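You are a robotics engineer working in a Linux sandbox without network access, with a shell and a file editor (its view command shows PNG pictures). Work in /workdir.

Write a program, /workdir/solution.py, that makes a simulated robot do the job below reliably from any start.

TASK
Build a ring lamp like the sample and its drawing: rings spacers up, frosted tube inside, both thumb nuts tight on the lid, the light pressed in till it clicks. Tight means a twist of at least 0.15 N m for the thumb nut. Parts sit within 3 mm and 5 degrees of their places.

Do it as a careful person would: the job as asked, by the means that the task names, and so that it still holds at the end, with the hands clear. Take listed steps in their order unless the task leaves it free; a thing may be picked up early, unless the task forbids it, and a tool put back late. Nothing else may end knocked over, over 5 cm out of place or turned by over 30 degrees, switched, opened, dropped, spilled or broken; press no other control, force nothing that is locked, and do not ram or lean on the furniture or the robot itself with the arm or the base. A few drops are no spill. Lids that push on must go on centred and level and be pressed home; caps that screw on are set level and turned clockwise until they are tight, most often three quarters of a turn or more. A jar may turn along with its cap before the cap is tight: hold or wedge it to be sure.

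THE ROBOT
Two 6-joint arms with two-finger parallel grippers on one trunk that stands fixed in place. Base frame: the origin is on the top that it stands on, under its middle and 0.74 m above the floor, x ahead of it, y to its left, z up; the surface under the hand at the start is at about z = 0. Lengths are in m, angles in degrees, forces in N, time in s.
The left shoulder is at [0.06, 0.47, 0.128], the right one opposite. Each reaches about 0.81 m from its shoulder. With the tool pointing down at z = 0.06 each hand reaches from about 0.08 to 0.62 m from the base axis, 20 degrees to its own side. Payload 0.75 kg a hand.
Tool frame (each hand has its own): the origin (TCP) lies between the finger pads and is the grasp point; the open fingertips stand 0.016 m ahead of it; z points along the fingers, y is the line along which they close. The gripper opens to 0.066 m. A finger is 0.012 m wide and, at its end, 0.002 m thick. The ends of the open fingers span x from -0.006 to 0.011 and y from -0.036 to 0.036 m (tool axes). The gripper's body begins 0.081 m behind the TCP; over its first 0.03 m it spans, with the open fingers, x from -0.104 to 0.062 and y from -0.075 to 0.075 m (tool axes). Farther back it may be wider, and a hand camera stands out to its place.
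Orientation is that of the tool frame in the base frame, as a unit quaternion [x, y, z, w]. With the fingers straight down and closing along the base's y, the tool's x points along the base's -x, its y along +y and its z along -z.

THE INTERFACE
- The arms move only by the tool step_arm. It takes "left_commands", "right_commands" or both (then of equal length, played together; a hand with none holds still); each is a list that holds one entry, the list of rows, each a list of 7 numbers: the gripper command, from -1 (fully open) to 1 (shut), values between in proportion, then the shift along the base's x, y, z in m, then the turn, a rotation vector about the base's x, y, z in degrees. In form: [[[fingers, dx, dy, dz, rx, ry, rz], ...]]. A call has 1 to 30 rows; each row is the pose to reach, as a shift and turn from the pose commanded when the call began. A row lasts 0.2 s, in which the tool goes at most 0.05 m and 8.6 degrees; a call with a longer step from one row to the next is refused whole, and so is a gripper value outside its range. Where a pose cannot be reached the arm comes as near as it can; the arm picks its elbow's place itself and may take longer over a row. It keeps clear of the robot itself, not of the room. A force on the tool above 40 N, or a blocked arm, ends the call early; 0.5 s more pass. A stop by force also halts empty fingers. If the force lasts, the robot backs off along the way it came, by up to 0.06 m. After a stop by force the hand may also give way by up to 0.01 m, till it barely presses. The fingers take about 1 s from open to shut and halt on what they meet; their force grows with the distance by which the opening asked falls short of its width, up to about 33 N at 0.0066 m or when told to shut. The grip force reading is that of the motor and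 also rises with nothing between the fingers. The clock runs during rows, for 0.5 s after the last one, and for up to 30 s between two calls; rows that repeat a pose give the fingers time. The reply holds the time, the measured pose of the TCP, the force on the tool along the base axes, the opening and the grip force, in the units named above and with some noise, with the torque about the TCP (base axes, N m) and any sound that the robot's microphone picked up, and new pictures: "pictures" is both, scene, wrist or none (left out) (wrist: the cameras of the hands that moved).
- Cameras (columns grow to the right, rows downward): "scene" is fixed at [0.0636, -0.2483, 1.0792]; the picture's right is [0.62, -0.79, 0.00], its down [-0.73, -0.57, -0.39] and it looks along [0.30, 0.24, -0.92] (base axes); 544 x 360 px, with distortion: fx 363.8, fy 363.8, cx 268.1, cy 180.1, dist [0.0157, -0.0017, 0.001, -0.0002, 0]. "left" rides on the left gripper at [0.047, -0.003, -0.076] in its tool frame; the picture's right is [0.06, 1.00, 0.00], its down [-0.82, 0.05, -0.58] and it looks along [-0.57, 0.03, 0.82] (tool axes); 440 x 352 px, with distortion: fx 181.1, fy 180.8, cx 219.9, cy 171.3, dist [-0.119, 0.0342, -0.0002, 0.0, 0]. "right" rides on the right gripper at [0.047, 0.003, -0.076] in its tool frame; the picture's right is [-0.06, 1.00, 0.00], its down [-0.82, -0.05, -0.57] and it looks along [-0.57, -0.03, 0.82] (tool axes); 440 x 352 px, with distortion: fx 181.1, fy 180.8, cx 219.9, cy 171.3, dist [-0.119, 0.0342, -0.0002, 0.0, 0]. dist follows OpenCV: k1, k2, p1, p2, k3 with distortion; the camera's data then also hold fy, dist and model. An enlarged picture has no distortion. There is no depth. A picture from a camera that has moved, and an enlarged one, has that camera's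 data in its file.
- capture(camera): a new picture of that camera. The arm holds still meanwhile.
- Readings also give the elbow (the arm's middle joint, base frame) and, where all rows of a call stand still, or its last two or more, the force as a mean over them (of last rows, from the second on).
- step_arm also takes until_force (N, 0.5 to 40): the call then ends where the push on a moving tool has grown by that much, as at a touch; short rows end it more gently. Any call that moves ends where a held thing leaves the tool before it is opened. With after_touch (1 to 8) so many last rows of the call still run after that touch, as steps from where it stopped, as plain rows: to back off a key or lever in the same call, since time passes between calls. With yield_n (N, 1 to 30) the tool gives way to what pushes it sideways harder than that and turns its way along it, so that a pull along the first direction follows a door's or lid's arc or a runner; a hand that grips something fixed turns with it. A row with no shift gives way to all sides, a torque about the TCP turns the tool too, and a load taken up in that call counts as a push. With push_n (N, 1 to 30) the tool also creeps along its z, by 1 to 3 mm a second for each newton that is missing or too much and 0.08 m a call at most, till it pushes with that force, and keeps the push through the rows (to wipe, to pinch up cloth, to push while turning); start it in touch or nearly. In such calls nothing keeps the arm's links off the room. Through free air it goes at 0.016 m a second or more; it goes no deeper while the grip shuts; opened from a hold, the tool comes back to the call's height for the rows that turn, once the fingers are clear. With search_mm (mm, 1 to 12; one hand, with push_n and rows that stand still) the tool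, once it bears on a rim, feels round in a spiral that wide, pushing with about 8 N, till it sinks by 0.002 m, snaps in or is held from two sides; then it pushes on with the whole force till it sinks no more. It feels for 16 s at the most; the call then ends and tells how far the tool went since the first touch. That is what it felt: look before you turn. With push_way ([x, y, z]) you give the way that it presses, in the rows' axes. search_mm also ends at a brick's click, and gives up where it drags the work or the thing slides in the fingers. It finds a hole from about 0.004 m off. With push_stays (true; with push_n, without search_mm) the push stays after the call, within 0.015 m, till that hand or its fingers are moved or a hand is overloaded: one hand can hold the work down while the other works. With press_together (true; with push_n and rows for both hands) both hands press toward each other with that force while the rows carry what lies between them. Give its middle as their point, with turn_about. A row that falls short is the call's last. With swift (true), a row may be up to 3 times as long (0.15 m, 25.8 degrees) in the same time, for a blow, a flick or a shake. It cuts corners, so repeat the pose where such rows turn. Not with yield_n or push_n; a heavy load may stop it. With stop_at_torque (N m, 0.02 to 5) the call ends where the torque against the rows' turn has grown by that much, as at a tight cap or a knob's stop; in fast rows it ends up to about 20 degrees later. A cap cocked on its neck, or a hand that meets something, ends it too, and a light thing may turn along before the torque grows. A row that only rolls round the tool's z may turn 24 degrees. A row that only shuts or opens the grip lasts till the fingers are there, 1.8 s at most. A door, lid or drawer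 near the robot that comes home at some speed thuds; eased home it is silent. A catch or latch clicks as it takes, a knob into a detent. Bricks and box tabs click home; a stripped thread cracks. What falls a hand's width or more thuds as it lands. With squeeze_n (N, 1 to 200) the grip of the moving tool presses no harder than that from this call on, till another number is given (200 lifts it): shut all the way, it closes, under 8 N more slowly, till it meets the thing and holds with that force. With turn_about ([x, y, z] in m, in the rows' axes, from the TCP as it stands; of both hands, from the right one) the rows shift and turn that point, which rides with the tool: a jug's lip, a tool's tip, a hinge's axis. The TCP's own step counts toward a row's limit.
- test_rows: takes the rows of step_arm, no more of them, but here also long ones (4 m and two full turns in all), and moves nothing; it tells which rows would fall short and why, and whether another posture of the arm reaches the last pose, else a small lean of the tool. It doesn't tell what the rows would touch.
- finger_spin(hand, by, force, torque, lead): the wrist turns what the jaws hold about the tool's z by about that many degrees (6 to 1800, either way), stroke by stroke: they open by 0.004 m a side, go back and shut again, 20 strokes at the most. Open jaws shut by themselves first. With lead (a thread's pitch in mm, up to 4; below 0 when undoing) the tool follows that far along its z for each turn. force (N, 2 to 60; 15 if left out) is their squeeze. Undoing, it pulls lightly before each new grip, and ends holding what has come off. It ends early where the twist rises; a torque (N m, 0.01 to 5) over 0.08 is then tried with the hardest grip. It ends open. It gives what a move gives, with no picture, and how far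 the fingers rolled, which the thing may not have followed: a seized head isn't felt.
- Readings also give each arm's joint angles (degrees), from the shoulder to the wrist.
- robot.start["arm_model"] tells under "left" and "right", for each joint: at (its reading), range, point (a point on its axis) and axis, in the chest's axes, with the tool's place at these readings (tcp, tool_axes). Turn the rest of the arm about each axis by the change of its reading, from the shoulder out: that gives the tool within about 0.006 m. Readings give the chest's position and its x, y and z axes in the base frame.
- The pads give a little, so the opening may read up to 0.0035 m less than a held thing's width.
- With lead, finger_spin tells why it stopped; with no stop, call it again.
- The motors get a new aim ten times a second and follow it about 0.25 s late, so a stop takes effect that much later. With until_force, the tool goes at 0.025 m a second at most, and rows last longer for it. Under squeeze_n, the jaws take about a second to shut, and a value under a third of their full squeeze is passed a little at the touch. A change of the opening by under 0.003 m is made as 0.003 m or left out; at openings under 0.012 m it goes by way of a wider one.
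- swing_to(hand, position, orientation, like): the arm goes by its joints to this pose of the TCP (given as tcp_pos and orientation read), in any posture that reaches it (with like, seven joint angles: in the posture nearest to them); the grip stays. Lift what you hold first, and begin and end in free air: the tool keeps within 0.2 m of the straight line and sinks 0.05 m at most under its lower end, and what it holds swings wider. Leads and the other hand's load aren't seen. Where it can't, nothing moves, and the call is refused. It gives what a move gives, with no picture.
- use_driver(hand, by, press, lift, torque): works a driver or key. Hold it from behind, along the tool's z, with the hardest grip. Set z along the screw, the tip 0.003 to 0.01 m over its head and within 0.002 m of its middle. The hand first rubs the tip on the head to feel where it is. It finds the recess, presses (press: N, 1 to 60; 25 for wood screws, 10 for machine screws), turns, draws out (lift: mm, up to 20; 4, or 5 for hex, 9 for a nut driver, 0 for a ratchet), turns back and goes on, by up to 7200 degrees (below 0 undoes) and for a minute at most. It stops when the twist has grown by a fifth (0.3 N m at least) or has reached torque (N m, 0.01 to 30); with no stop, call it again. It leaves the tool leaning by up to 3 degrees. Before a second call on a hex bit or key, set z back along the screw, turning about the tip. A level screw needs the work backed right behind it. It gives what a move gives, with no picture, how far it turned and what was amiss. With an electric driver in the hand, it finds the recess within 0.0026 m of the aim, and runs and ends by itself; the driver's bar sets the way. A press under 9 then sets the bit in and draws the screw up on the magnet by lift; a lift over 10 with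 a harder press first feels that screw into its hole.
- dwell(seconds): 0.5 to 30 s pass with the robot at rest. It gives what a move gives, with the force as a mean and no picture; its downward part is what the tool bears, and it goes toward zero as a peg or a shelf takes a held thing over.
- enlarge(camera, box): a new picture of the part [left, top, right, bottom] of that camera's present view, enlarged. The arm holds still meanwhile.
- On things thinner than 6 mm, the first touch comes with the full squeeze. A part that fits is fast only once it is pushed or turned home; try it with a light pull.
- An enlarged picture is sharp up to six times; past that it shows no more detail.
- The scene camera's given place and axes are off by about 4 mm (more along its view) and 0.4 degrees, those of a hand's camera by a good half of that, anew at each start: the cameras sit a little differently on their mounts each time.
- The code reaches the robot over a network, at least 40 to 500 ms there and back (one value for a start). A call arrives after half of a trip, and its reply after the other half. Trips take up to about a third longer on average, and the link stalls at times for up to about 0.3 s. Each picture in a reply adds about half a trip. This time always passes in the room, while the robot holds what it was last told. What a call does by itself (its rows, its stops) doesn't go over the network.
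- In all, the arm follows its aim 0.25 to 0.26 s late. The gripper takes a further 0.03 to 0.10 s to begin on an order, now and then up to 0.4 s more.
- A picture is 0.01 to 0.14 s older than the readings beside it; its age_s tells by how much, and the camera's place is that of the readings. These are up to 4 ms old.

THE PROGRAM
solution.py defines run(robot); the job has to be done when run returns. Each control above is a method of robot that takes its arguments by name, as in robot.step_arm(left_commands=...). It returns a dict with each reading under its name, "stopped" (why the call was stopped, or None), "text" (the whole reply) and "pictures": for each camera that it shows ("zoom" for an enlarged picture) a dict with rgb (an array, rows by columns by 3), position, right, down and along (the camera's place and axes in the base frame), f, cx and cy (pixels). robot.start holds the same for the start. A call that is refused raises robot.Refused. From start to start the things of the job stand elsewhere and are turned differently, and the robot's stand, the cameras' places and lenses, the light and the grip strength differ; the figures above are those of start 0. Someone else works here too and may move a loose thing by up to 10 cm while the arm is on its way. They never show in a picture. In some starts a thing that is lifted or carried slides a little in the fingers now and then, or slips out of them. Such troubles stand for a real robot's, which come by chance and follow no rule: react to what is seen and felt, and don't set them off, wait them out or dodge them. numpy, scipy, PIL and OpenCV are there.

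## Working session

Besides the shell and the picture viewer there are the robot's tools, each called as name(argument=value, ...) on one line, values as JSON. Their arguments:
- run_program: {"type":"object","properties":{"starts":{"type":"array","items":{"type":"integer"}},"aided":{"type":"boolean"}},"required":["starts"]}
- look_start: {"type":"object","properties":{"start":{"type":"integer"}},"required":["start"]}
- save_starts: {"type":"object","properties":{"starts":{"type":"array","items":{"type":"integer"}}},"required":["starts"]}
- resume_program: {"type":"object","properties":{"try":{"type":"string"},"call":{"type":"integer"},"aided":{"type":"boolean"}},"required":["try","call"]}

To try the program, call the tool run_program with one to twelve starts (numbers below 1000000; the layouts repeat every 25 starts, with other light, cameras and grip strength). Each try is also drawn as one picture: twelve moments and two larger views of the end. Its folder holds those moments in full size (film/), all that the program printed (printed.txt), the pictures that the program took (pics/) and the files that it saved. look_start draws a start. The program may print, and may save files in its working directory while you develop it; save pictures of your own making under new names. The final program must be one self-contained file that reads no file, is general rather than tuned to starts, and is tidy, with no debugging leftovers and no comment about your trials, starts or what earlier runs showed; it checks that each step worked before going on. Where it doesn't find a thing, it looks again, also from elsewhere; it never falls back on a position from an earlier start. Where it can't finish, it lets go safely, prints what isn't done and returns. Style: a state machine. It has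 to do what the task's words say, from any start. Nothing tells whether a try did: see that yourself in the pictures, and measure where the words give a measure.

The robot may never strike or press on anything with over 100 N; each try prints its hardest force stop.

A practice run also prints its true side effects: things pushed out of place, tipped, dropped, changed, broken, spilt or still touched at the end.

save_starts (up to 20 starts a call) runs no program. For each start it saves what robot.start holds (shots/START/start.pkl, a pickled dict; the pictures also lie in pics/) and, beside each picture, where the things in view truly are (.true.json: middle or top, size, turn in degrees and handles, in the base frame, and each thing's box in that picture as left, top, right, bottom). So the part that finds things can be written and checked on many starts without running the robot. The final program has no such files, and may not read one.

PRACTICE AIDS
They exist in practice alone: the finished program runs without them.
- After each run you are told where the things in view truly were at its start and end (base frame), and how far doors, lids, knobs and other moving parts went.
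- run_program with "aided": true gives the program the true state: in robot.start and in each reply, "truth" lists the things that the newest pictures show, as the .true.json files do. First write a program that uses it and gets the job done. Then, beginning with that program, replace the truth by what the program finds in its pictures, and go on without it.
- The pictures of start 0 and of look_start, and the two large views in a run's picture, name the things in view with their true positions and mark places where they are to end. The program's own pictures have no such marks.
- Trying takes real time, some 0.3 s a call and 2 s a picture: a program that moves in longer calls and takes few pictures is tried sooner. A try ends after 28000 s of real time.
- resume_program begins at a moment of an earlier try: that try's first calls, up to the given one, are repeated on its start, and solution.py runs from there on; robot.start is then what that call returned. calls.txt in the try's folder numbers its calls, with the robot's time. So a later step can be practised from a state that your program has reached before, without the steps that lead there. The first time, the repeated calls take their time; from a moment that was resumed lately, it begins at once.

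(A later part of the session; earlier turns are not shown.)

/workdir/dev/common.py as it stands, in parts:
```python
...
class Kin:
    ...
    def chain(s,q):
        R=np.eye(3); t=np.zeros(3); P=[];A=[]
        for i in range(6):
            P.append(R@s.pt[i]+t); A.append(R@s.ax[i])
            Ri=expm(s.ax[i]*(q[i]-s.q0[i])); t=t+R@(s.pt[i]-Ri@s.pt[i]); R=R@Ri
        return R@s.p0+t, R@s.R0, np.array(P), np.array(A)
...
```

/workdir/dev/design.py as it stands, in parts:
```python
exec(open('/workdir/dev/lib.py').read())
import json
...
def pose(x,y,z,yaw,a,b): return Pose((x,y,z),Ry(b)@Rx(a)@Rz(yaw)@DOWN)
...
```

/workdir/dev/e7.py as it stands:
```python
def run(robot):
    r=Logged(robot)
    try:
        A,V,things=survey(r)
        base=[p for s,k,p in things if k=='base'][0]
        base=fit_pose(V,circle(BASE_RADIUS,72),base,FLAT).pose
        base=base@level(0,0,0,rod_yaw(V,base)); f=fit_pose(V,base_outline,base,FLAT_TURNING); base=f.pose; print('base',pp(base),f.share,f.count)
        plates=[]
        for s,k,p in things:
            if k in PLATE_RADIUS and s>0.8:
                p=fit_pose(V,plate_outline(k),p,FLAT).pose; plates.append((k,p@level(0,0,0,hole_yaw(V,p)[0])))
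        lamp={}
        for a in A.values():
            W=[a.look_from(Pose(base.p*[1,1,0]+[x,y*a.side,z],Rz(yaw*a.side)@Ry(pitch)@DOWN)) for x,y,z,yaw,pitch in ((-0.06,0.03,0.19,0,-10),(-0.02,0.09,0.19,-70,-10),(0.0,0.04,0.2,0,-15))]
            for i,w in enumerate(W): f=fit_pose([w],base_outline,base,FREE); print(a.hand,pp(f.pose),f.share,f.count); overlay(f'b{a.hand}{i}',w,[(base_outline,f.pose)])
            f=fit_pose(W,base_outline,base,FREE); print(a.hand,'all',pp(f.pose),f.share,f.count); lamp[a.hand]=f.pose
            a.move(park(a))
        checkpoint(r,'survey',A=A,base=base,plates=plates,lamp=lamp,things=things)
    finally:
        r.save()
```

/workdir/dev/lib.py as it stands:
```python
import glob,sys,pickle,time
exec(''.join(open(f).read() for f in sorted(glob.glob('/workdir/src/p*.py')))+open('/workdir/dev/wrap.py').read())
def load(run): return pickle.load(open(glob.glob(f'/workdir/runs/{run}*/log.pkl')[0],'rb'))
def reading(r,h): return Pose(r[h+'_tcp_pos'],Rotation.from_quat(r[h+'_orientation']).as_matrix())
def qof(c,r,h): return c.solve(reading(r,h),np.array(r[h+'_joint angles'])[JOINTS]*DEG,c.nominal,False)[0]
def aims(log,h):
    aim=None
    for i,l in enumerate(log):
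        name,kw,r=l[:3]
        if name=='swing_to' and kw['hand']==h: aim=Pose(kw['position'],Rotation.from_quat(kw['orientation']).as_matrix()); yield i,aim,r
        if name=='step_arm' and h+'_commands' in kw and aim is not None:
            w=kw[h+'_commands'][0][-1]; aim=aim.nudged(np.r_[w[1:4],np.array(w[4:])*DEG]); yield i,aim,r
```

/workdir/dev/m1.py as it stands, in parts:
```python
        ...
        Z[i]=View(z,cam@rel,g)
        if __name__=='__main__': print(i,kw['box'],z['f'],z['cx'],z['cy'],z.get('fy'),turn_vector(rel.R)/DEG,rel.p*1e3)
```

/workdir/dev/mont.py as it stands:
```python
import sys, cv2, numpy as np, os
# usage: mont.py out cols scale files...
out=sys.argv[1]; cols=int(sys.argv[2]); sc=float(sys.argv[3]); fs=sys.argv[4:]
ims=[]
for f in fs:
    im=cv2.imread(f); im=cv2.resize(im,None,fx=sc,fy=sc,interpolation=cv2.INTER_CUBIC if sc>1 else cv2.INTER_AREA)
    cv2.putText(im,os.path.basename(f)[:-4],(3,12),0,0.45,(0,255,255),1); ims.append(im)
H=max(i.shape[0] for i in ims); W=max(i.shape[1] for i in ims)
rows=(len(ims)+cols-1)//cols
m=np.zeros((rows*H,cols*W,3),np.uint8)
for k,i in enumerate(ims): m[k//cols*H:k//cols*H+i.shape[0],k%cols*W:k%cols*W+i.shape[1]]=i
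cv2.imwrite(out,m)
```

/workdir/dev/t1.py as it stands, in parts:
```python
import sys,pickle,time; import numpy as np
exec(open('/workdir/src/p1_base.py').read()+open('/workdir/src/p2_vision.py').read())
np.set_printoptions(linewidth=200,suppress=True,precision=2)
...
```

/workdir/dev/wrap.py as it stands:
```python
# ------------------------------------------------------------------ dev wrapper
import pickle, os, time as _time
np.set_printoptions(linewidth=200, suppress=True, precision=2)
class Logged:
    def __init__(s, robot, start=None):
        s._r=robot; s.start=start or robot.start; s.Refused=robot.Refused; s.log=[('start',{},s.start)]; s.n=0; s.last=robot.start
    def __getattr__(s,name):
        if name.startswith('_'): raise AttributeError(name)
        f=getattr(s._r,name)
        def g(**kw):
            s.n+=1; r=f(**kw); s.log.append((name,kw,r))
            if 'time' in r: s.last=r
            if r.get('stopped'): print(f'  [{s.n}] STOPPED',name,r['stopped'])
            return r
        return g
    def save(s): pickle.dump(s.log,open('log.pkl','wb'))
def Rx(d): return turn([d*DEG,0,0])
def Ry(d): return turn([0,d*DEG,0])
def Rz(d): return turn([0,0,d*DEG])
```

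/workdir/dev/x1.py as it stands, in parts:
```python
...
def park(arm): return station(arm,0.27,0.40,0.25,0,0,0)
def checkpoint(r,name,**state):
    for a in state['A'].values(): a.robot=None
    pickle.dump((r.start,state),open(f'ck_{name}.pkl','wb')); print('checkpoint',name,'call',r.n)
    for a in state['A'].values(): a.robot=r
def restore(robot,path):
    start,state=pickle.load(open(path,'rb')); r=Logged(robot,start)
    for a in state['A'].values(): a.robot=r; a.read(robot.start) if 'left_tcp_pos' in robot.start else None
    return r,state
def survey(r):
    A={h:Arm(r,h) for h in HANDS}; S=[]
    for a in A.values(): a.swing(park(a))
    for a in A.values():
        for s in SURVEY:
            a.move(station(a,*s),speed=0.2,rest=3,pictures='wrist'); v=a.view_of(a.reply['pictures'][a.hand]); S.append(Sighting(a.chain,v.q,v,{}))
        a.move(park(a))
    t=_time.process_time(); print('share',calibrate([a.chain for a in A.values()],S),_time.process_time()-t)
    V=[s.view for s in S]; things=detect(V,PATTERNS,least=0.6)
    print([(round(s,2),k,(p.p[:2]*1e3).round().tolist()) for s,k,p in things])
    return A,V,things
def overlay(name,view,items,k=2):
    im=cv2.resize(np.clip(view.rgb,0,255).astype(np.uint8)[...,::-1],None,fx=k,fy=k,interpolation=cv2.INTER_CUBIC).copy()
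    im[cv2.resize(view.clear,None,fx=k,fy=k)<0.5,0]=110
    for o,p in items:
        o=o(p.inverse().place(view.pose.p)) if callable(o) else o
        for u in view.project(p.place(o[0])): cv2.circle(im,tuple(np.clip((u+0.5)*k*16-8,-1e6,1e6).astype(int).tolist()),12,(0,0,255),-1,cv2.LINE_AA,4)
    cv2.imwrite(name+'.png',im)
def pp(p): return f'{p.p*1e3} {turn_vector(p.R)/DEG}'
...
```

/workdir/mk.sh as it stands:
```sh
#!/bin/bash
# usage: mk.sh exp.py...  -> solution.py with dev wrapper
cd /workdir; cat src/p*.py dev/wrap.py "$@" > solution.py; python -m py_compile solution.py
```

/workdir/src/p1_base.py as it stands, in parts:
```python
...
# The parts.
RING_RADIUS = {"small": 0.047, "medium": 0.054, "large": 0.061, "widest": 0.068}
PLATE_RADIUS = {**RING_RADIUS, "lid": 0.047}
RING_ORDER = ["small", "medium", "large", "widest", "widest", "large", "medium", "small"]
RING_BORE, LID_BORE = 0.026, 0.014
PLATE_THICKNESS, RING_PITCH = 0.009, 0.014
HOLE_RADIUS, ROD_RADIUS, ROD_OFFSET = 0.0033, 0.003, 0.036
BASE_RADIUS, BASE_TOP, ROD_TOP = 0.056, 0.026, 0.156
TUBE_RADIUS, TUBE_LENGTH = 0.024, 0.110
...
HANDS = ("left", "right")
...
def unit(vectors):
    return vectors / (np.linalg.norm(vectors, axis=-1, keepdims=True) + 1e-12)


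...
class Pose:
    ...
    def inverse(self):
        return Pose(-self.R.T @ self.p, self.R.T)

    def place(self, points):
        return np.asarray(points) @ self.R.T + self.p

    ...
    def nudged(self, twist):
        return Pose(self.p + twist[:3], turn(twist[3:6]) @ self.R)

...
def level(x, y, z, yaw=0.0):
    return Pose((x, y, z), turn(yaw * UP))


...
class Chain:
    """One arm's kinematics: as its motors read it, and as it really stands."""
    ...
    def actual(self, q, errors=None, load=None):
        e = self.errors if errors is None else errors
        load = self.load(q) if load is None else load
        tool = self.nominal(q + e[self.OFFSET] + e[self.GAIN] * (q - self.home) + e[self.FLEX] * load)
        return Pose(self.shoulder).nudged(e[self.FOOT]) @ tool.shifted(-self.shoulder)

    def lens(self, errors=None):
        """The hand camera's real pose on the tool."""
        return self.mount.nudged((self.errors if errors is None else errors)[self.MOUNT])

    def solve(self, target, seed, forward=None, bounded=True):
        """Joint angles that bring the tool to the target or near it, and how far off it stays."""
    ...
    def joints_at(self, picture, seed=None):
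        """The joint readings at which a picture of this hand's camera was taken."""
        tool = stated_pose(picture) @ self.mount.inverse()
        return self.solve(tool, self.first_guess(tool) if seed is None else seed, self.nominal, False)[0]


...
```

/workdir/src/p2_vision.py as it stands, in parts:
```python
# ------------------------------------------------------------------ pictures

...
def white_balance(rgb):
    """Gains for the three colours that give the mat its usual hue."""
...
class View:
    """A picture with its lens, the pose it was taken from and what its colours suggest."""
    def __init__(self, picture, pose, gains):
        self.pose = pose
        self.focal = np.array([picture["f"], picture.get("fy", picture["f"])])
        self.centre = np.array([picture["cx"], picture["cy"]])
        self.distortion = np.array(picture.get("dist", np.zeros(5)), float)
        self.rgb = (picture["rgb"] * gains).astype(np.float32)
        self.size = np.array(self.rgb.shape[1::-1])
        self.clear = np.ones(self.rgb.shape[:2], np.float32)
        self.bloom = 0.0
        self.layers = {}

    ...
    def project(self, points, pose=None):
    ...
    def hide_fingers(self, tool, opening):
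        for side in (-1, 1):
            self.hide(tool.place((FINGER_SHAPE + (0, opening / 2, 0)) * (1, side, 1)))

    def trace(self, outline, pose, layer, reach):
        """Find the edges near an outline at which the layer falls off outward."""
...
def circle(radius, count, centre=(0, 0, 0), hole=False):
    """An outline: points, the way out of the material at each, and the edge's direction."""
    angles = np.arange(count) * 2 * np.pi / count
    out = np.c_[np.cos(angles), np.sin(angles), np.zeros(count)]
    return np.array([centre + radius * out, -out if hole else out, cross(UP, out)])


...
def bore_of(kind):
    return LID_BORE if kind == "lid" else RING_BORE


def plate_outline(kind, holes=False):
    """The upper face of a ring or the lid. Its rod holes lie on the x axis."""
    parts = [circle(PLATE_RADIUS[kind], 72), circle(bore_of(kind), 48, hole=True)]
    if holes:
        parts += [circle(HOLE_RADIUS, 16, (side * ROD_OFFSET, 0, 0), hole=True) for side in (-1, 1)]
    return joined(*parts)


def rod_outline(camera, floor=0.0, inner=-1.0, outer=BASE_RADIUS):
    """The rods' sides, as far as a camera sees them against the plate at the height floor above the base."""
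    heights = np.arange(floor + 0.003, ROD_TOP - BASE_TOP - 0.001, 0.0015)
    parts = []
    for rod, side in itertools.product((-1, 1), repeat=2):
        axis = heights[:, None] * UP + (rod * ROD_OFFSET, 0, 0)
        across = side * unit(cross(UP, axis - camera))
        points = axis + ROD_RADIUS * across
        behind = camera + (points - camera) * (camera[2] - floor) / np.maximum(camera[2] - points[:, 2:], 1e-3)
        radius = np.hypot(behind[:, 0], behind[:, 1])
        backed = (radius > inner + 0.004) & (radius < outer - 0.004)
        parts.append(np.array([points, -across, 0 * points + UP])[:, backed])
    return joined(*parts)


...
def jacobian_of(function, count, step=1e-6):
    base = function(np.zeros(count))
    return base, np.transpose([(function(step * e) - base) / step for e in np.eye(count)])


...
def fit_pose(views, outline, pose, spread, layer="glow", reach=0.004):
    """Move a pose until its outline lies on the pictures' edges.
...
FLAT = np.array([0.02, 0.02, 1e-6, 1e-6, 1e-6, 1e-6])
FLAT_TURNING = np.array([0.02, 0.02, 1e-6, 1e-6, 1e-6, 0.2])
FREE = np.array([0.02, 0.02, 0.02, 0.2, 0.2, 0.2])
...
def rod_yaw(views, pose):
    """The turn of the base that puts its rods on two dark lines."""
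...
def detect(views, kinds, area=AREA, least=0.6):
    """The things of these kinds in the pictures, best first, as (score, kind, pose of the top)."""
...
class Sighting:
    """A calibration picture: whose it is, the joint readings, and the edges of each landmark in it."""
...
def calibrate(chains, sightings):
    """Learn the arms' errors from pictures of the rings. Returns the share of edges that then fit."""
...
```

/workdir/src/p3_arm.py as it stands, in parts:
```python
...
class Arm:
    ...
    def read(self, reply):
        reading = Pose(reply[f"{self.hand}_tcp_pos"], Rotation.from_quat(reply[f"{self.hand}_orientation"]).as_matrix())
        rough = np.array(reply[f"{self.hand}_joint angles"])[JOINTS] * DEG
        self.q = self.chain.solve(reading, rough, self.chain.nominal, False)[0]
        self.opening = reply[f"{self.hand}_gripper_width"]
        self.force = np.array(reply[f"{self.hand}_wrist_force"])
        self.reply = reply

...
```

run_program(starts=[8,2,16], aided=true)

```text
start 8: the program crashed; ended at 171 s after 36 calls; force stops 0; side effects: none; picture: runs/011_start8/film.png
truly, at the start (base frame, m): lamp base middle [0.368, 0.035, 0.078], turned -92.0 degrees; frosted tube middle [0.41, -0.469, 0.055], turned -96.0 degrees; lamp lid middle [0.236, 0.474, 0.005], turned -13.0 degrees; small lamp ring middle [0.189, -0.142, 0.007], turned -75.0 degrees; medium lamp ring middle [0.275, 0.33, 0.007], turned -130.0 degrees; large lamp ring middle [0.452, -0.139, 0.007], turned -71.0 degrees; widest lamp ring middle [0.43, 0.2, 0.007], turned -20.0 degrees; widest lamp ring middle [0.259, -0.305, 0.007], turned -95.0 degrees; large lamp ring middle [0.44, 0.404, 0.007], turned -41.0 degrees; medium lamp ring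 middle [0.548, -0.32, 0.007], turned -108.0 degrees; small lamp ring middle [0.22, 0.175, 0.007], turned -161.0 degrees; thumb nut middle [0.192, 0.061, 0.008], turned -129.0 degrees; thumb nut middle [0.24, -0.044, 0.008], turned -79.0 degrees; lamp light middle [0.477, -0.015, 0.018], turned -75.0 degrees
truly, at the end (base frame, m): lamp base middle [0.368, 0.035, 0.078], turned -92.0 degrees; frosted tube middle [0.41, -0.469, 0.055], turned -96.0 degrees; lamp lid middle [0.236, 0.474, 0.005], turned -13.0 degrees; small lamp ring middle [0.189, -0.142, 0.007], turned -75.0 degrees; medium lamp ring middle [0.275, 0.33, 0.007], turned -130.0 degrees; large lamp ring middle [0.452, -0.139, 0.007], turned -71.0 degrees; widest lamp ring middle [0.43, 0.2, 0.007], turned -20.0 degrees; widest lamp ring middle [0.259, -0.305, 0.007], turned -95.0 degrees; large lamp ring middle [0.44, 0.404, 0.007], turned -41.0 degrees; medium lamp ring middle [0.548, -0.32, 0.007], turned -108.0 degrees; small lamp ring middle [0.22, 0.175, 0.007], turned -161.0 degrees; thumb nut middle [0.192, 0.061, 0.008], turned -129.0 degrees; thumb nut middle [0.24, -0.044, 0.008], turned -79.0 degrees; lamp light middle [0.477, -0.015, 0.018], turned -75.0 degrees; large engraved plate middle [0.195, -0.78, 0.064], turned -90.0 degrees; large drilled plate middle [0.327, -0.78, 0.057], turned -90.0 degrees
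share 0.9940334128878282 20.093427595999998
[(0.99, 'nut', [192.0, 60.0]), (0.99, 'widest', [258.0, -306.0]), (0.98, 'small', [188.0, -142.0]), (0.98, 'large', [452.0, -140.0]), (0.98, 'small', [218.0, 176.0]), (0.97, 'lid', [234.0, 476.0]), (0.97, 'base', [366.0, 36.0]), (0.97, 'nut', [240.0, -44.0]), (0.96, 'widest', [430.0, 200.0]), (0.96, 'large', [440.0, 406.0]), (0.95, 'medium', [548.0, -320.0]), (0.92, 'medium', [274.0, 332.0]), (0.86, 'light', [478.0, -16.0]), (0.72, 'tube', [400.0, -466.0]), (0.68, 'tube', [446.0, -508.0]), (0.67, 'tube', [418.0, -482.0]), (0.67, 'nut', [554.0, 340.0]), (0.66, 'base', [618.0, -198.0]), (0.66, 'nut', [226.0, -134.0]), (0.66, 'base', [622.0, -106.0]), (0.65, 'nut', [154.0, -140.0]), (0.65, 'nut', [248.0, 146.0]), (0.64, 'light', [542.0, -64.0]), (0.64, 'nut', [250.0, 196.0]), (0.64, 'nut', [186.0, 158.0]), (0.63, 'nut', [172.0, -106.0]), (0.63, 'nut', [212.0, 136.0]), (0.63, 'nut', [212.0, 212.0]), (0.61, 'light', [512.0, -512.0])]
base [367.62  35.2   26.  ] [-0.   -0.   87.44] 0.8046830382638492 1409
left [366.71  35.68  28.33] [-0.03 -0.53 89.07] 0.8287292817679558 150
left [367.54  36.2   27.7 ] [-0.35  0.22 87.53] 0.8868778280542986 196
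left [367.41  36.12  28.05] [-0.12 -0.48 88.14] 0.7772727272727272 171
left all [367.57  35.99  27.7 ] [ 0.22  0.01 87.48] 0.7872340425531915 481
right [366.41  34.86  28.59] [-0.23 -0.27 86.37] 0.7526881720430108 140
right [366.99  33.93  27.82] [-0.41 -0.19 87.71] 0.8318181818181818 183
right [366.57  34.62  28.09] [-0.5  -0.65 87.07] 0.8008474576271186 189
right all [367.08  34.82  27.19] [-0.22 -0.22 87.7 ] 0.7965571205007824 509
Traceback (most recent call last):
  File "solution.py", line 837, in run
    checkpoint(r,'survey',A=A,base=base,plates=plates,lamp=lamp,things=things)
    ~~~~~~~~~~^^^^^^^^^^^^^^^^^^^^^^^^^^^^^^^^^^^^^^^^^^^^^^^^^^^^^^^^^^^^^^^^
  File "solution.py", line 789, in checkpoint
    pickle.dump((r.start,state),open(f'ck_{name}.pkl','wb')); print('checkpoint',name,'call',r.n)
    ~~~~~~~~~~~^^^^^^^^^^^^^^^^^^^^^^^^^^^^^^^^^^^^^^^^^^^^^
_pickle.PicklingError: Can't pickle <class '<run_path>.Arm'>: import of module '<run_path>' failed

start 2: the program crashed; ended at 180 s after 36 calls; force stops 0; side effects: none; picture: runs/011_start2/film.png
truly, at the start (base frame, m): lamp base middle [0.355, 0.026, 0.078], turned -92.0 degrees; frosted tube middle [0.324, -0.315, 0.055], turned -77.0 degrees; lamp lid middle [0.383, 0.465, 0.005], turned 25.0 degrees; small lamp ring middle [0.278, -0.151, 0.007], turned -86.0 degrees; medium lamp ring middle [0.194, 0.343, 0.007], turned -99.0 degrees; large lamp ring middle [0.428, -0.151, 0.007], turned -76.0 degrees; widest lamp ring middle [0.427, 0.197, 0.007], turned -13.0 degrees; widest lamp ring middle [0.165, -0.299, 0.007], turned -97.0 degrees; large lamp ring middle [0.448, 0.374, 0.007], turned -47.0 degrees; medium lamp ring middle [0.491, -0.314, 0.007], turned -103.0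 degrees; small lamp ring middle [0.259, 0.21, 0.007], turned -166.0 degrees; thumb nut middle [0.197, 0.091, 0.008], turned -94.0 degrees; thumb nut middle [0.196, 0.017, 0.008], turned -73.0 degrees; lamp light middle [0.473, 0.046, 0.018], turned -63.0 degrees
truly, at the end (base frame, m): lamp base middle [0.355, 0.026, 0.078], turned -92.0 degrees; frosted tube middle [0.324, -0.315, 0.055], turned -77.0 degrees; lamp lid middle [0.383, 0.465, 0.005], turned 25.0 degrees; small lamp ring middle [0.278, -0.151, 0.007], turned -86.0 degrees; medium lamp ring middle [0.194, 0.343, 0.007], turned -99.0 degrees; large lamp ring middle [0.428, -0.151, 0.007], turned -76.0 degrees; widest lamp ring middle [0.427, 0.197, 0.007], turned -13.0 degrees; widest lamp ring middle [0.165, -0.299, 0.007], turned -97.0 degrees; large lamp ring middle [0.448, 0.374, 0.007], turned -47.0 degrees; medium lamp ring middle [0.491, -0.314, 0.007], turned -103.0 degrees; small lamp ring middle [0.259, 0.21, 0.007], turned -166.0 degrees; thumb nut middle [0.197, 0.091, 0.008], turned -94.0 degrees; thumb nut middle [0.196, 0.017, 0.008], turned -73.0 degrees; lamp light middle [0.473, 0.046, 0.018], turned -63.0 degrees; large engraved plate middle [0.195, -0.78, 0.064], turned -90.0 degrees; large drilled plate middle [0.327, -0.78, 0.057], turned -90.0 degrees
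share 0.899570232978964 20.420814705
[(1.0, 'nut', [198.0, 20.0]), (0.99, 'nut', [200.0, 94.0]), (0.98, 'small', [260.0, 214.0]), (0.98, 'small', [282.0, -146.0]), (0.97, 'base', [358.0, 32.0]), (0.97, 'large', [432.0, -146.0]), (0.96, 'medium', [194.0, 348.0]), (0.96, 'widest', [170.0, -296.0]), (0.96, 'widest', [428.0, 204.0]), (0.94, 'lid', [382.0, 472.0]), (0.93, 'large', [448.0, 382.0]), (0.89, 'medium', [496.0, -308.0]), (0.86, 'light', [476.0, 52.0]), (0.71, 'tube', [334.0, -310.0]), (0.68, 'light', [538.0, -60.0]), (0.67, 'base', [626.0, -192.0]), (0.67, 'nut', [224.0, 220.0]), (0.65, 'nut', [558.0, 346.0]), (0.64, 'nut', [318.0, -144.0]), (0.64, 'base', [392.0, 452.0]), (0.64, 'nut', [250.0, -124.0]), (0.64, 'nut', [244.0, -148.0]), (0.64, 'nut', [292.0, 196.0]), (0.64, 'nut', [308.0, -118.0]), (0.63, 'base', [632.0, -98.0])]
base [357.85  31.75  26.  ] [ 0.   -0.   87.34] 0.791642484039466 1364
left [356.73  31.69  27.9 ] [-0.26 -0.51 88.37] 0.7582417582417582 138
left [357.35  32.84  27.77] [-0.08  0.28 88.15] 0.8868778280542986 196
left [357.01  31.82  27.65] [-0.41 -0.45 88.71] 0.8355555555555556 188
left all [357.44  31.83  27.15] [ 0.38  0.05 87.63] 0.813614262560778 502
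right [356.55  31.52  28.16] [-0.54 -0.55 86.46] 0.7540106951871658 141
right [357.24  29.89  28.61] [-0.12 -0.42 87.9 ] 0.7219730941704036 161
right [356.77  30.95  29.73] [-0.47 -0.54 87.26] 0.7931034482758621 184
right all [357.39  31.35  27.77] [-0.01 -0.08 88.06] 0.705229793977813 445
Traceback (most recent call last):
  File "solution.py", line 837, in run
    checkpoint(r,'survey',A=A,base=base,plates=plates,lamp=lamp,things=things)
    ~~~~~~~~~~^^^^^^^^^^^^^^^^^^^^^^^^^^^^^^^^^^^^^^^^^^^^^^^^^^^^^^^^^^^^^^^^
  File "solution.py", line 789, in checkpoint
    pickle.dump((r.start,state),open(f'ck_{name}.pkl','wb')); print('checkpoint',name,'call',r.n)
    ~~~~~~~~~~~^^^^^^^^^^^^^^^^^^^^^^^^^^^^^^^^^^^^^^^^^^^^^
_pickle.PicklingError: Can't pickle <class '<run_path>.Arm'>: import of module '<run_path>' failed

start 16: the program crashed; ended at 173 s after 36 calls; force stops 0; side effects: none; picture: runs/011_start16/film.png
truly, at the start (base frame, m): lamp base middle [0.326, 0.019, 0.078], turned -94.0 degrees; frosted tube middle [0.508, -0.357, 0.055], turned -81.0 degrees; lamp lid middle [0.268, 0.507, 0.005], turned 12.0 degrees; small lamp ring middle [0.229, -0.126, 0.007], turned -55.0 degrees; medium lamp ring middle [0.266, 0.33, 0.007], turned -128.0 degrees; large lamp ring middle [0.493, -0.132, 0.007], turned -81.0 degrees; widest lamp ring middle [0.538, 0.169, 0.007], turned 19.0 degrees; widest lamp ring middle [0.201, -0.321, 0.007], turned -131.0 degrees; large lamp ring middle [0.478, 0.356, 0.007], turned -59.0 degrees; medium lamp ring middle [0.395, -0.304, 0.007], turned -77.0 degrees; small lamp ring middle [0.209, 0.154, 0.007], turned -173.0 degrees; thumb nut middle [0.211, 0.055, 0.008], turned -105.0 degrees;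 thumb nut middle [0.197, -0.024, 0.008], turned -111.0 degrees; lamp light middle [0.426, 0.043, 0.018], turned -103.0 degrees
truly, at the end (base frame, m): lamp base middle [0.326, 0.019, 0.078], turned -94.0 degrees; frosted tube middle [0.508, -0.357, 0.055], turned -81.0 degrees; lamp lid middle [0.268, 0.507, 0.005], turned 12.0 degrees; small lamp ring middle [0.229, -0.126, 0.007], turned -55.0 degrees; medium lamp ring middle [0.266, 0.33, 0.007], turned -128.0 degrees; large lamp ring middle [0.493, -0.132, 0.007], turned -81.0 degrees; widest lamp ring middle [0.538, 0.169, 0.007], turned 19.0 degrees; widest lamp ring middle [0.201, -0.321, 0.007], turned -131.0 degrees; large lamp ring middle [0.478, 0.356, 0.007], turned -59.0 degrees; medium lamp ring middle [0.395, -0.304, 0.007], turned -77.0 degrees; small lamp ring middle [0.209, 0.154, 0.007], turned -173.0 degrees; thumb nut middle [0.211, 0.055, 0.008], turned -105.0 degrees; thumb nut middle [0.197, -0.024, 0.008], turned -111.0 degrees; lamp light middle [0.426, 0.043, 0.018], turned -103.0 degrees; large engraved plate middle [0.195, -0.78, 0.064], turned -90.0 degrees; large drilled plate middle [0.327, -0.78, 0.057], turned -90.0 degrees
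share 0.9949482192472847 20.052406194000003
[(1.0, 'nut', [214.0, 54.0]), (0.99, 'nut', [200.0, -24.0]), (0.99, 'small', [212.0, 154.0]), (0.98, 'lid', [270.0, 508.0]), (0.98, 'small', [234.0, -128.0]), (0.97, 'base', [330.0, 18.0]), (0.97, 'medium', [400.0, -306.0]), (0.97, 'widest', [206.0, -324.0]), (0.95, 'large', [498.0, -134.0]), (0.95, 'large', [482.0, 356.0]), (0.92, 'medium', [268.0, 330.0]), (0.92, 'widest', [542.0, 168.0]), (0.85, 'light', [432.0, 42.0]), (0.85, 'tube', [516.0, -358.0]), (0.66, 'light', [604.0, -352.0]), (0.66, 'base', [626.0, -200.0]), (0.66, 'nut', [250.0, 142.0]), (0.65, 'nut', [270.0, -136.0]), (0.65, 'nut', [180.0, 138.0]), (0.64, 'nut', [246.0, 170.0]), (0.64, 'nut', [200.0, 116.0]), (0.64, 'nut', [222.0, 190.0]), (0.63, 'nut', [252.0, -92.0]), (0.63, 'nut', [202.0, -108.0]), (0.63, 'nut', [238.0, -162.0]), (0.62, 'light', [44.0, -16.0]), (0.62, 'light', [542.0, -62.0]), (0.61, 'light', [44.0, 12.0]), (0.61, 'nut', [220.0, -92.0]), (0.6, 'base', [632.0, -106.0])]
base [329.92  18.37  26.  ] [ 0.   -0.   86.39] 0.8610152784622968 1747
left [329.   19.1  27.4] [-0.28 -0.65 87.55] 0.8121546961325967 147
left [329.77  19.38  26.91] [-0.06  0.15 86.82] 0.8127853881278538 178
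left [329.06  19.15  27.47] [-0.54 -0.73 87.73] 0.8125 182
left all [329.56  19.15  26.82] [ 0.07  0.01 86.3 ] 0.806873977086743 493
right [328.65  18.29  28.13] [-0.33 -0.3  85.56] 0.7837837837837838 145
right [329.32  17.11  28.52] [-0.19 -0.19 86.33] 0.7892376681614349 176
right [328.81  18.    28.86] [-0.31 -0.28 86.29] 0.9130434782608695 210
right all [329.34  18.22  27.42] [-0.09 -0.23 86.9 ] 0.8280757097791798 525
Traceback (most recent call last):
  File "solution.py", line 837, in run
    checkpoint(r,'survey',A=A,base=base,plates=plates,lamp=lamp,things=things)
    ~~~~~~~~~~^^^^^^^^^^^^^^^^^^^^^^^^^^^^^^^^^^^^^^^^^^^^^^^^^^^^^^^^^^^^^^^^
  File "solution.py", line 789, in checkpoint
    pickle.dump((r.start,state),open(f'ck_{name}.pkl','wb')); print('checkpoint',name,'call',r.n)
    ~~~~~~~~~~~^^^^^^^^^^^^^^^^^^^^^^^^^^^^^^^^^^^^^^^^^^^^^
_pickle.PicklingError: Can't pickle <class '<run_path>.Arm'>: import of module '<run_path>' failed
```

```bash
cd /workdir; python dev/mont.py out/z.png 3 0.6 runs/011_start8/b*.png
```

```text
(no output)
```

View /workdir/out/z.png

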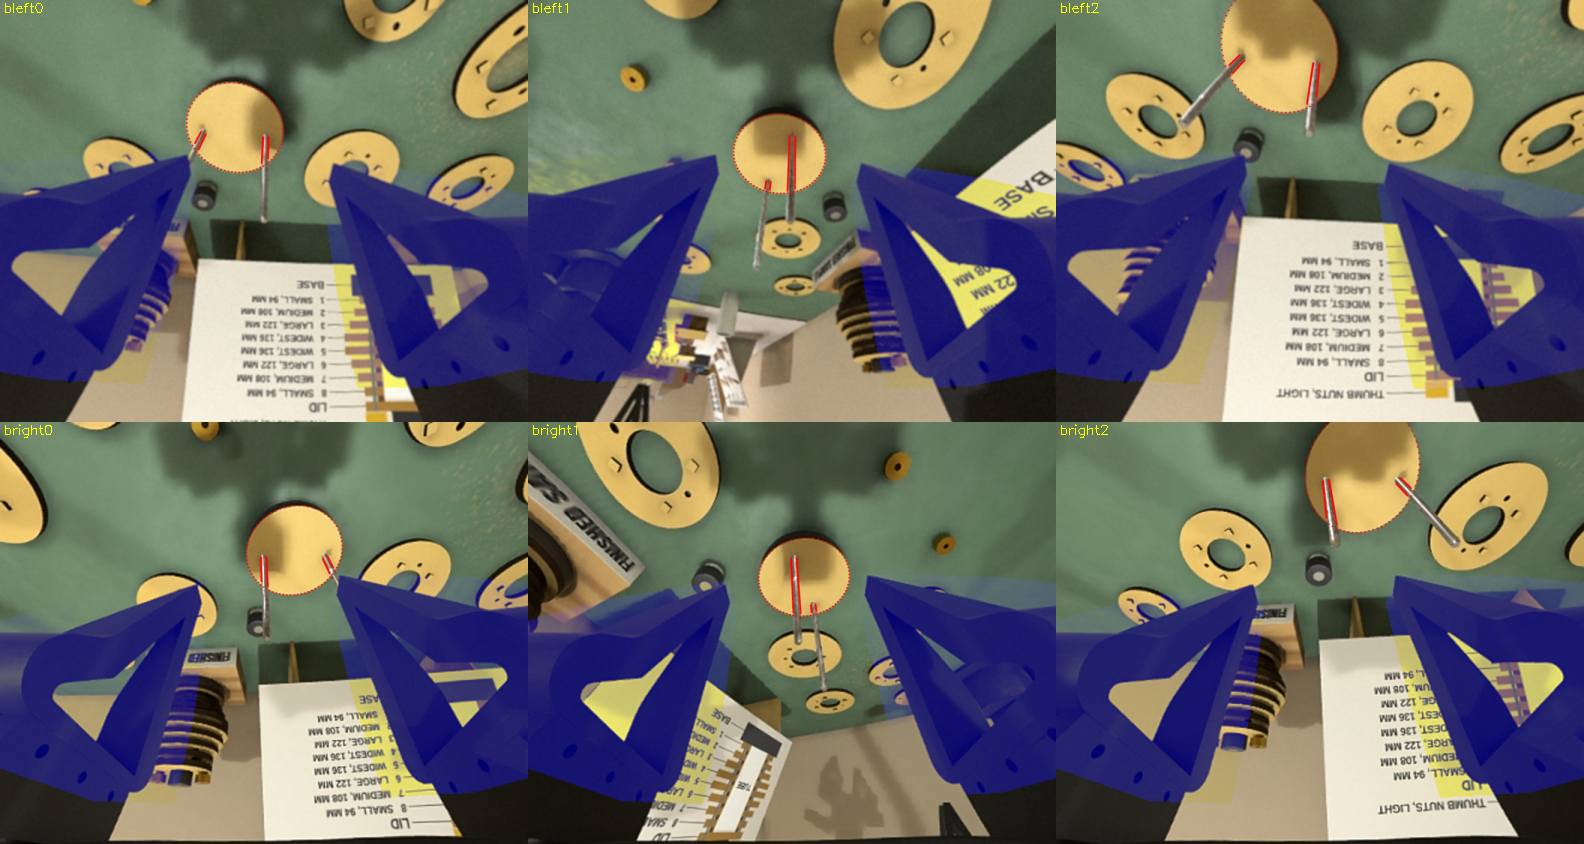

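```bash
cd /workdir; cat > dev/ba.py <<'EOF'
exec(open('/workdir/dev/lib.py').read())
import os,copy
def prep(run):
    log=load(run); st=log[0][2]; ch={h:Chain(st,h) for h in HANDS}; S=[]
    for name,kw,r in log[1:]:
        for h in HANDS:
            if h in r.get('pictures',{}):
                c=ch[h]; q=c.joints_at(r['pictures'][h]); v=View(r['pictures'][h],c.actual(q)@c.lens(),white_balance(st['pictures'][h]['rgb'])); v.hide_fingers(c.actual(q),0.066); S.append(Sighting(c,q,v,{}))
    f=f'out/E_{run}.pkl'
    if os.path.exists(f):
        for h,e in pickle.load(open(f,'rb')).items(): ch[h].errors=e
        for s in S: s.view.pose=s.chain.actual(s.q)@s.chain.lens(); s.view.bloom=s.chain.errors[30]
    else:
        print(calibrate(list(ch.values()),S)); pickle.dump({h:ch[h].errors for h in HANDS},open(f,'wb'))
    return ch,S
if __name__=='__main__':
  for run in sys.argv[1:]:
    ch,S=prep(run); V=[s.view for s in S]; C=list(ch.values())
    L=[(k,fit_pose(V,plate_outline(k),p,FLAT).pose) for _,k,p in detect(V,PLATE_RADIUS,least=0.8)]
    b=detect(V,['base'])[0][2]; b=b@level(0,0,0,rod_yaw(V,b)); b=fit_pose(V,base_outline,b,FLAT_TURNING).pose
    K=list(PLATE_RADIUS); obs=[]
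    for si,s in enumerate(S):
        v=s.view
        for li,(k,p) in enumerate(L):
            if unit(v.pose.p-p.p)[2]<0.55: continue
            obs.append((si,li,'o',v.trace(circle(PLATE_RADIUS[k],72),p,'glow',3))); obs.append((si,li,'i',v.trace(circle(bore_of(k),48,hole=True),p,'glow',3)))
        if unit(v.pose.p-b.p)[2]>0.55:
            obs.append((si,-1,'b',v.trace(circle(BASE_RADIUS,72),b,'glow',3))); obs.append((si,-1,'r',v.trace(rod_outline(b.inverse().place(v.pose.p)),b,'glow',3)))
    obs=[o for o in obs if len(o[3].points)>10]; loads=[s.chain.load(s.q) for s in S]
    names=dict(err=np.tile(Chain.SPREAD,2),lm=np.full(2*len(L),0.01),base=np.array([.01,.01,.1]),dR=np.full(5,1e-3),dB=np.full(2,1e-3),z=np.array([2e-3]),bR=np.array([2e-3,3e-3]),rod=np.array([1e-3,1e-3]),intr=np.tile([0.01,0.01,2,2,0.02,0.02],2),fb=np.array([0.3]))
    idx={};n=0
    for k,v in names.items(): idx[k]=slice(n,n+len(v)); n+=len(v)
    def res(x):
        g={k:x[i] for k,i in idx.items()}; vs=[]
        for s,ld in zip(S,loads):
            ci=C.index(s.chain); e=g['err'][31*ci:31*ci+31]; v=copy.copy(s.view); v.pose=s.chain.actual(s.q,e,ld)@s.chain.lens(e); v.bloom=e[30]
            t=g['intr'][6*ci:6*ci+6]; v.focal=v.focal*(1+t[:2]); v.centre=v.centre+t[2:4]; v.distortion=v.distortion+[t[4],t[5],0,0,0]; vs.append(v)
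        out=[]
        for si,li,ty,e in obs:
            P=e.points.copy(); r=np.hypot(P[:,0],P[:,1])[:,None]
            if li>=0:
                k,p=L[li]; P*=1+(g['dR'][K.index(k)] if ty=='o' else g['dB'][int(k=='lid')])/r; P=P+p.p+[*g['lm'][2*li:2*li+2],g['z'][0]]
            else:
                if ty=='b': P*=1+g['bR'][0]/r
                else:
                    a=np.sign(P[:,:1])*[1,0,0]; d=(P-a*ROD_OFFSET)*[1,1,0]; P=P+a*g['rod'][0]+d*g['rod'][1]/ROD_RADIUS
                P=b.nudged(np.array([*g['base'][:2],g['bR'][1],0,0,g['base'][2]])).place(P)
            out.append(((vs[si].project(P)-e.pixels)*e.normals).sum(1)+vs[si].bloom)
        return np.concatenate(out)
    for free in (['err','lm','base','bR','rod'],['err','lm','base','bR','rod','dR','dB'],['err','lm','base','bR','rod','intr'],['err','lm','base','bR','rod','dR','dB','intr']):
        sp=np.concatenate([v*(1 if k in free else 1e-6) for k,v in names.items()]); x=np.zeros(n); x[:62]=np.r_[C[0].errors,C[1].errors]
        J=jacobian_of(lambda d:res(x+d*sp),n,1e-4)[1]
        for it in range(5):
            m=res(x); w=1/(1+(m/0.4)**2)**2/0.3**2; x=x-np.linalg.solve((J.T*w)@J+np.eye(n),(J.T*w)@m+x/sp)*sp
        m=res(x); print(run,'med',round(np.median(np.abs(m)),4),{k:(x[idx[k]]*(1e3 if k!='intr' else np.tile([100,100,1,1,100,100],2))).round(2).tolist() for k in free[3:]},'bloom',x[[30,61]],'gain',x[6:12]*100,x[37:43]*100)
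EOF
python dev/ba.py 011_start8 011_start2 > out/ba1.txt & python dev/ba.py 011_start16; wait; cat out/ba1.txt
```

```text
0.9928385416666666
011_start16 med 0.1185 {'bR': [0.01, 0.05], 'rod': [0.13, 0.36]} bloom [0.34 0.29] gain [0.17 0.16 0.17 0.14 0.13 0.02] [ 0.22 -0.37  0.04 -0.27 -0.31  0.  ]
011_start16 med 0.1141 {'bR': [-0.13, 0.05], 'rod': [0.0, 0.33], 'dR': [-0.16, -0.19, -0.17, -0.11, -0.18], 'dB': [-0.14, -0.29]} bloom [0.33 0.27] gain [ 0.12  0.16 -0.03  0.04  0.06  0.02] [ 0.1  -0.34 -0.18 -0.38 -0.38 -0.01]
011_start16 med 0.1088 {'bR': [-0.0, 0.07], 'rod': [0.14, 0.33], 'intr': [-0.02, -0.04, -0.43, -0.33, -0.09, 0.05, -0.14, -0.17, -0.55, -0.78, -0.07, 0.03]} bloom [0.34 0.28] gain [0.14 0.04 0.16 0.04 0.09 0.02] [ 0.21 -0.29  0.08 -0.19 -0.27  0.02]
011_start16 med 0.1053 {'bR': [-0.12, 0.07], 'rod': [0.03, 0.31], 'dR': [-0.16, -0.17, -0.14, -0.14, -0.2], 'dB': [-0.15, -0.32], 'intr': [0.09, 0.06, -0.4, -0.3, -0.12, 0.08, -0.06, -0.08, -0.56, -0.74, -0.06, 0.04]} bloom [0.32 0.27] gain [ 0.11  0.03 -0.04 -0.07  0.01  0.02] [ 0.13 -0.27 -0.14 -0.32 -0.35  0.01]
0.9919626652838994
011_start8 med 0.1113 {'bR': [-0.0, 0.13], 'rod': [0.15, 0.37]} bloom [0.38 0.22] gain [0.06 0.13 0.17 0.22 0.19 0.01] [ 0.15 -0.05  0.13  0.12  0.    0.03]
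011_start8 med 0.1072 {'bR': [-0.18, 0.16], 'rod': [0.01, 0.35], 'dR': [-0.19, -0.24, -0.23, -0.18, -0.15], 'dB': [-0.15, -0.23]} bloom [0.37 0.21] gain [-0.    0.14 -0.04  0.11  0.1   0.  ] [-0.02 -0.09 -0.12 -0.   -0.06  0.01]
011_start8 med 0.1051 {'bR': [-0.01, 0.13], 'rod': [0.13, 0.34], 'intr': [0.03, 0.02, -0.52, -0.35, -0.14, 0.06, -0.04, -0.07, -0.53, -0.57, -0.1, 0.06]} bloom [0.38 0.21] gain [0.07 0.13 0.19 0.17 0.16 0.01] [0.12 0.01 0.18 0.2  0.04 0.03]
011_start8 med 0.1005 {'bR': [-0.17, 0.18], 'rod': [0.01, 0.32], 'dR': [-0.21, -0.23, -0.21, -0.2, -0.24], 'dB': [-0.15, -0.26], 'intr': [0.15, 0.12, -0.45, -0.25, -0.15, 0.07, 0.09, 0.05, -0.53, -0.52, -0.09, 0.07]} bloom [0.37 0.2 ] gain [ 0.02  0.13 -0.05  0.05  0.07  0.01] [-0.03 -0.02 -0.07  0.09 -0.02  0.01]
0.9121902874132805
011_start2 med 0.1182 {'bR': [0.02, -0.1], 'rod': [0.13, 0.49]} bloom [0.27 0.45] gain [ 0.07 -0.2   0.12  0.18  0.32  0.05] [0.1  0.01 0.38 0.36 0.29 0.  ]
011_start2 med 0.1169 {'bR': [0.0, -0.06], 'rod': [0.07, 0.45], 'dR': [-0.07, -0.0, -0.01, 0.03, 0.11], 'dB': [-0.11, -0.11]} bloom [0.24 0.42] gain [ 0.07 -0.2   0.06  0.14  0.3   0.05] [ 0.04 -0.    0.29  0.3   0.25  0.  ]
011_start2 med 0.1139 {'bR': [0.01, -0.17], 'rod': [0.09, 0.49], 'intr': [-0.23, -0.2, -0.44, -0.51, -0.07, 0.01, -0.09, -0.09, -0.34, -0.54, -0.02, 0.01]} bloom [0.27 0.45] gain [ 0.09 -0.08  0.12  0.11  0.24  0.06] [0.08 0.03 0.4  0.37 0.34 0.  ]
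011_start2 med 0.113 {'bR': [0.0, -0.14], 'rod': [0.05, 0.44], 'dR': [-0.06, -0.0, 0.01, 0.02, 0.11], 'dB': [-0.1, -0.11], 'intr': [-0.21, -0.18, -0.43, -0.52, -0.09, 0.03, -0.06, -0.06, -0.32, -0.56, -0.03, 0.02]} bloom [0.24 0.42] gain [ 0.09 -0.08  0.07  0.06  0.22  0.06] [0.03 0.01 0.32 0.32 0.31 0.  ]
```

```bash
cd /workdir; python - <<'EOF'
s=open('src/p1_base.py').read()
s=s.replace('RING_RADIUS = {"small": 0.047, "medium": 0.054, "large": 0.061, "widest": 0.068}','RING_RADIUS = {"small": 0.04685, "medium": 0.05382, "large": 0.0608, "widest": 0.0678}')
s=s.replace('"lid": 0.047}','"lid": 0.04685}').replace("0.026, 0.014\n","0.02585, 0.01375\n").replace("0.056, 0.026, 0.156","0.05585, 0.026, 0.156")
open('src/p1_base.py','w').write(s)
s=open('src/p2_vision.py').read()
s=s.replace('np.array([picture["cx"], picture["cy"]])','np.array([picture["cx"], picture["cy"]]) - 0.5')
s=s.replace("points = axis + ROD_RADIUS * across","points = axis + 1.1 * ROD_RADIUS * across")
open('src/p2_vision.py','w').write(s)
s=open('dev/x1.py').read()
s=s.replace("def checkpoint(r,name,**state):\n","def _mod():\n    import sys,types; m=types.ModuleType('<run_path>'); m.__dict__.update(globals()); sys.modules['<run_path>']=m\ndef checkpoint(r,name,**state):\n    _mod()\n").replace("def restore(robot,path):\n","def restore(robot,path):\n    _mod()\n")
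s=s.replace("    print([(round(s,2),k,(p.p[:2]*1e3).round().tolist()) for s,k,p in things])\n","")
open('dev/x1.py','w').write(s)
s=open('dev/e7.py').read()
s=s.replace("            for i,w in enumerate(W): f=fit_pose([w],base_outline,base,FREE); print(a.hand,pp(f.pose),f.share,f.count); overlay(f'b{a.hand}{i}',w,[(base_outline,f.pose)])\n","")
s=s.replace("f=fit_pose(W,base_outline,base,FREE)","f=fit_pose(W,base_outline,base,FLAT_TURNING)")
open('dev/e7.py','w').write(s)
EOF
rm out/E_*; ./mk.sh dev/x1.py dev/e7.py
```

```text
(no output)
```

run_program(starts=[8,2], aided=true)

```text
start 8: the program ran to its end; ended at 169 s after 36 calls; force stops 0; side effects: none; picture: runs/012_start8/film.png
truly, at the start (base frame, m): lamp base middle [0.368, 0.035, 0.078], turned -92.0 degrees; frosted tube middle [0.41, -0.469, 0.055], turned -96.0 degrees; lamp lid middle [0.236, 0.474, 0.005], turned -13.0 degrees; small lamp ring middle [0.189, -0.142, 0.007], turned -75.0 degrees; medium lamp ring middle [0.275, 0.33, 0.007], turned -130.0 degrees; large lamp ring middle [0.452, -0.139, 0.007], turned -71.0 degrees; widest lamp ring middle [0.43, 0.2, 0.007], turned -20.0 degrees; widest lamp ring middle [0.259, -0.305, 0.007], turned -95.0 degrees; large lamp ring middle [0.44, 0.404, 0.007], turned -41.0 degrees; medium lamp ring middle [0.548, -0.32, 0.007], turned -108.0 degrees; small lamp ring middle [0.22, 0.175, 0.007], turned -161.0 degrees; thumb nut middle [0.192, 0.061, 0.008], turned -129.0 degrees; thumb nut middle [0.24, -0.044, 0.008], turned -79.0 degrees; lamp light middle [0.477, -0.015, 0.018], turned -75.0 degrees
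truly, at the end (base frame, m): lamp base middle [0.368, 0.035, 0.078], turned -92.0 degrees; frosted tube middle [0.41, -0.469, 0.055], turned -96.0 degrees; lamp lid middle [0.236, 0.474, 0.005], turned -13.0 degrees; small lamp ring middle [0.189, -0.142, 0.007], turned -75.0 degrees; medium lamp ring middle [0.275, 0.33, 0.007], turned -130.0 degrees; large lamp ring middle [0.452, -0.139, 0.007], turned -71.0 degrees; widest lamp ring middle [0.43, 0.2, 0.007], turned -20.0 degrees; widest lamp ring middle [0.259, -0.305, 0.007], turned -95.0 degrees; large lamp ring middle [0.44, 0.404, 0.007], turned -41.0 degrees; medium lamp ring middle [0.548, -0.32, 0.007], turned -108.0 degrees; small lamp ring middle [0.22, 0.175, 0.007], turned -161.0 degrees; thumb nut middle [0.192, 0.061, 0.008], turned -129.0 degrees; thumb nut middle [0.24, -0.044, 0.008], turned -79.0 degrees; lamp light middle [0.477, -0.015, 0.018], turned -75.0 degrees; large engraved plate middle [0.195, -0.78, 0.064], turned -90.0 degrees; large drilled plate middle [0.327, -0.78, 0.057], turned -90.0 degrees
share 0.9967976710334789 17.557224235000003
base [366.65  35.43  26.  ] [-0.   -0.   87.64] 0.8196055684454756 1413
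left all [366.79  35.46  26.  ] [ 0.   -0.   87.42] 0.7728758169934641 473
right all [366.34  35.61  26.  ] [ 0.   -0.   87.48] 0.8022151898734177 507
checkpoint survey call 36

start 2: the program ran to its end; ended at 178 s after 36 calls; force stops 0; side effects: none; picture: runs/012_start2/film.png
truly, at the start (base frame, m): lamp base middle [0.355, 0.026, 0.078], turned -92.0 degrees; frosted tube middle [0.324, -0.315, 0.055], turned -77.0 degrees; lamp lid middle [0.383, 0.465, 0.005], turned 25.0 degrees; small lamp ring middle [0.278, -0.151, 0.007], turned -86.0 degrees; medium lamp ring middle [0.194, 0.343, 0.007], turned -99.0 degrees; large lamp ring middle [0.428, -0.151, 0.007], turned -76.0 degrees; widest lamp ring middle [0.427, 0.197, 0.007], turned -13.0 degrees; widest lamp ring middle [0.165, -0.299, 0.007], turned -97.0 degrees; large lamp ring middle [0.448, 0.374, 0.007], turned -47.0 degrees; medium lamp ring middle [0.491, -0.314, 0.007], turned -103.0 degrees; small lamp ring middle [0.259, 0.21, 0.007], turned -166.0 degrees; thumb nut middle [0.197, 0.091, 0.008], turned -94.0 degrees; thumb nut middle [0.196, 0.017, 0.008], turned -73.0 degrees; lamp light middle [0.473, 0.046, 0.018], turned -63.0 degrees
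truly, at the end (base frame, m): lamp base middle [0.355, 0.026, 0.078], turned -92.0 degrees; frosted tube middle [0.324, -0.315, 0.055], turned -77.0 degrees; lamp lid middle [0.383, 0.465, 0.005], turned 25.0 degrees; small lamp ring middle [0.278, -0.151, 0.007], turned -86.0 degrees; medium lamp ring middle [0.194, 0.343, 0.007], turned -99.0 degrees; large lamp ring middle [0.428, -0.151, 0.007], turned -76.0 degrees; widest lamp ring middle [0.427, 0.197, 0.007], turned -13.0 degrees; widest lamp ring middle [0.165, -0.299, 0.007], turned -97.0 degrees; large lamp ring middle [0.448, 0.374, 0.007], turned -47.0 degrees; medium lamp ring middle [0.491, -0.314, 0.007], turned -103.0 degrees; small lamp ring middle [0.259, 0.21, 0.007], turned -166.0 degrees; thumb nut middle [0.197, 0.091, 0.008], turned -94.0 degrees; thumb nut middle [0.196, 0.017, 0.008], turned -73.0 degrees; lamp light middle [0.473, 0.046, 0.018], turned -63.0 degrees; large engraved plate middle [0.195, -0.78, 0.064], turned -90.0 degrees; large drilled plate middle [0.327, -0.78, 0.057], turned -90.0 degrees
share 0.886878864208839 17.379536786000003
base [357.14  31.33  26.  ] [ 0.   -0.   87.61] 0.7682080924855491 1329
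left all [356.83  30.84  26.  ] [ 0.   -0.   87.98] 0.7928802588996764 490
right all [356.99  31.26  26.  ] [ 0.   -0.   88.02] 0.6613924050632911 418
checkpoint survey call 36
```

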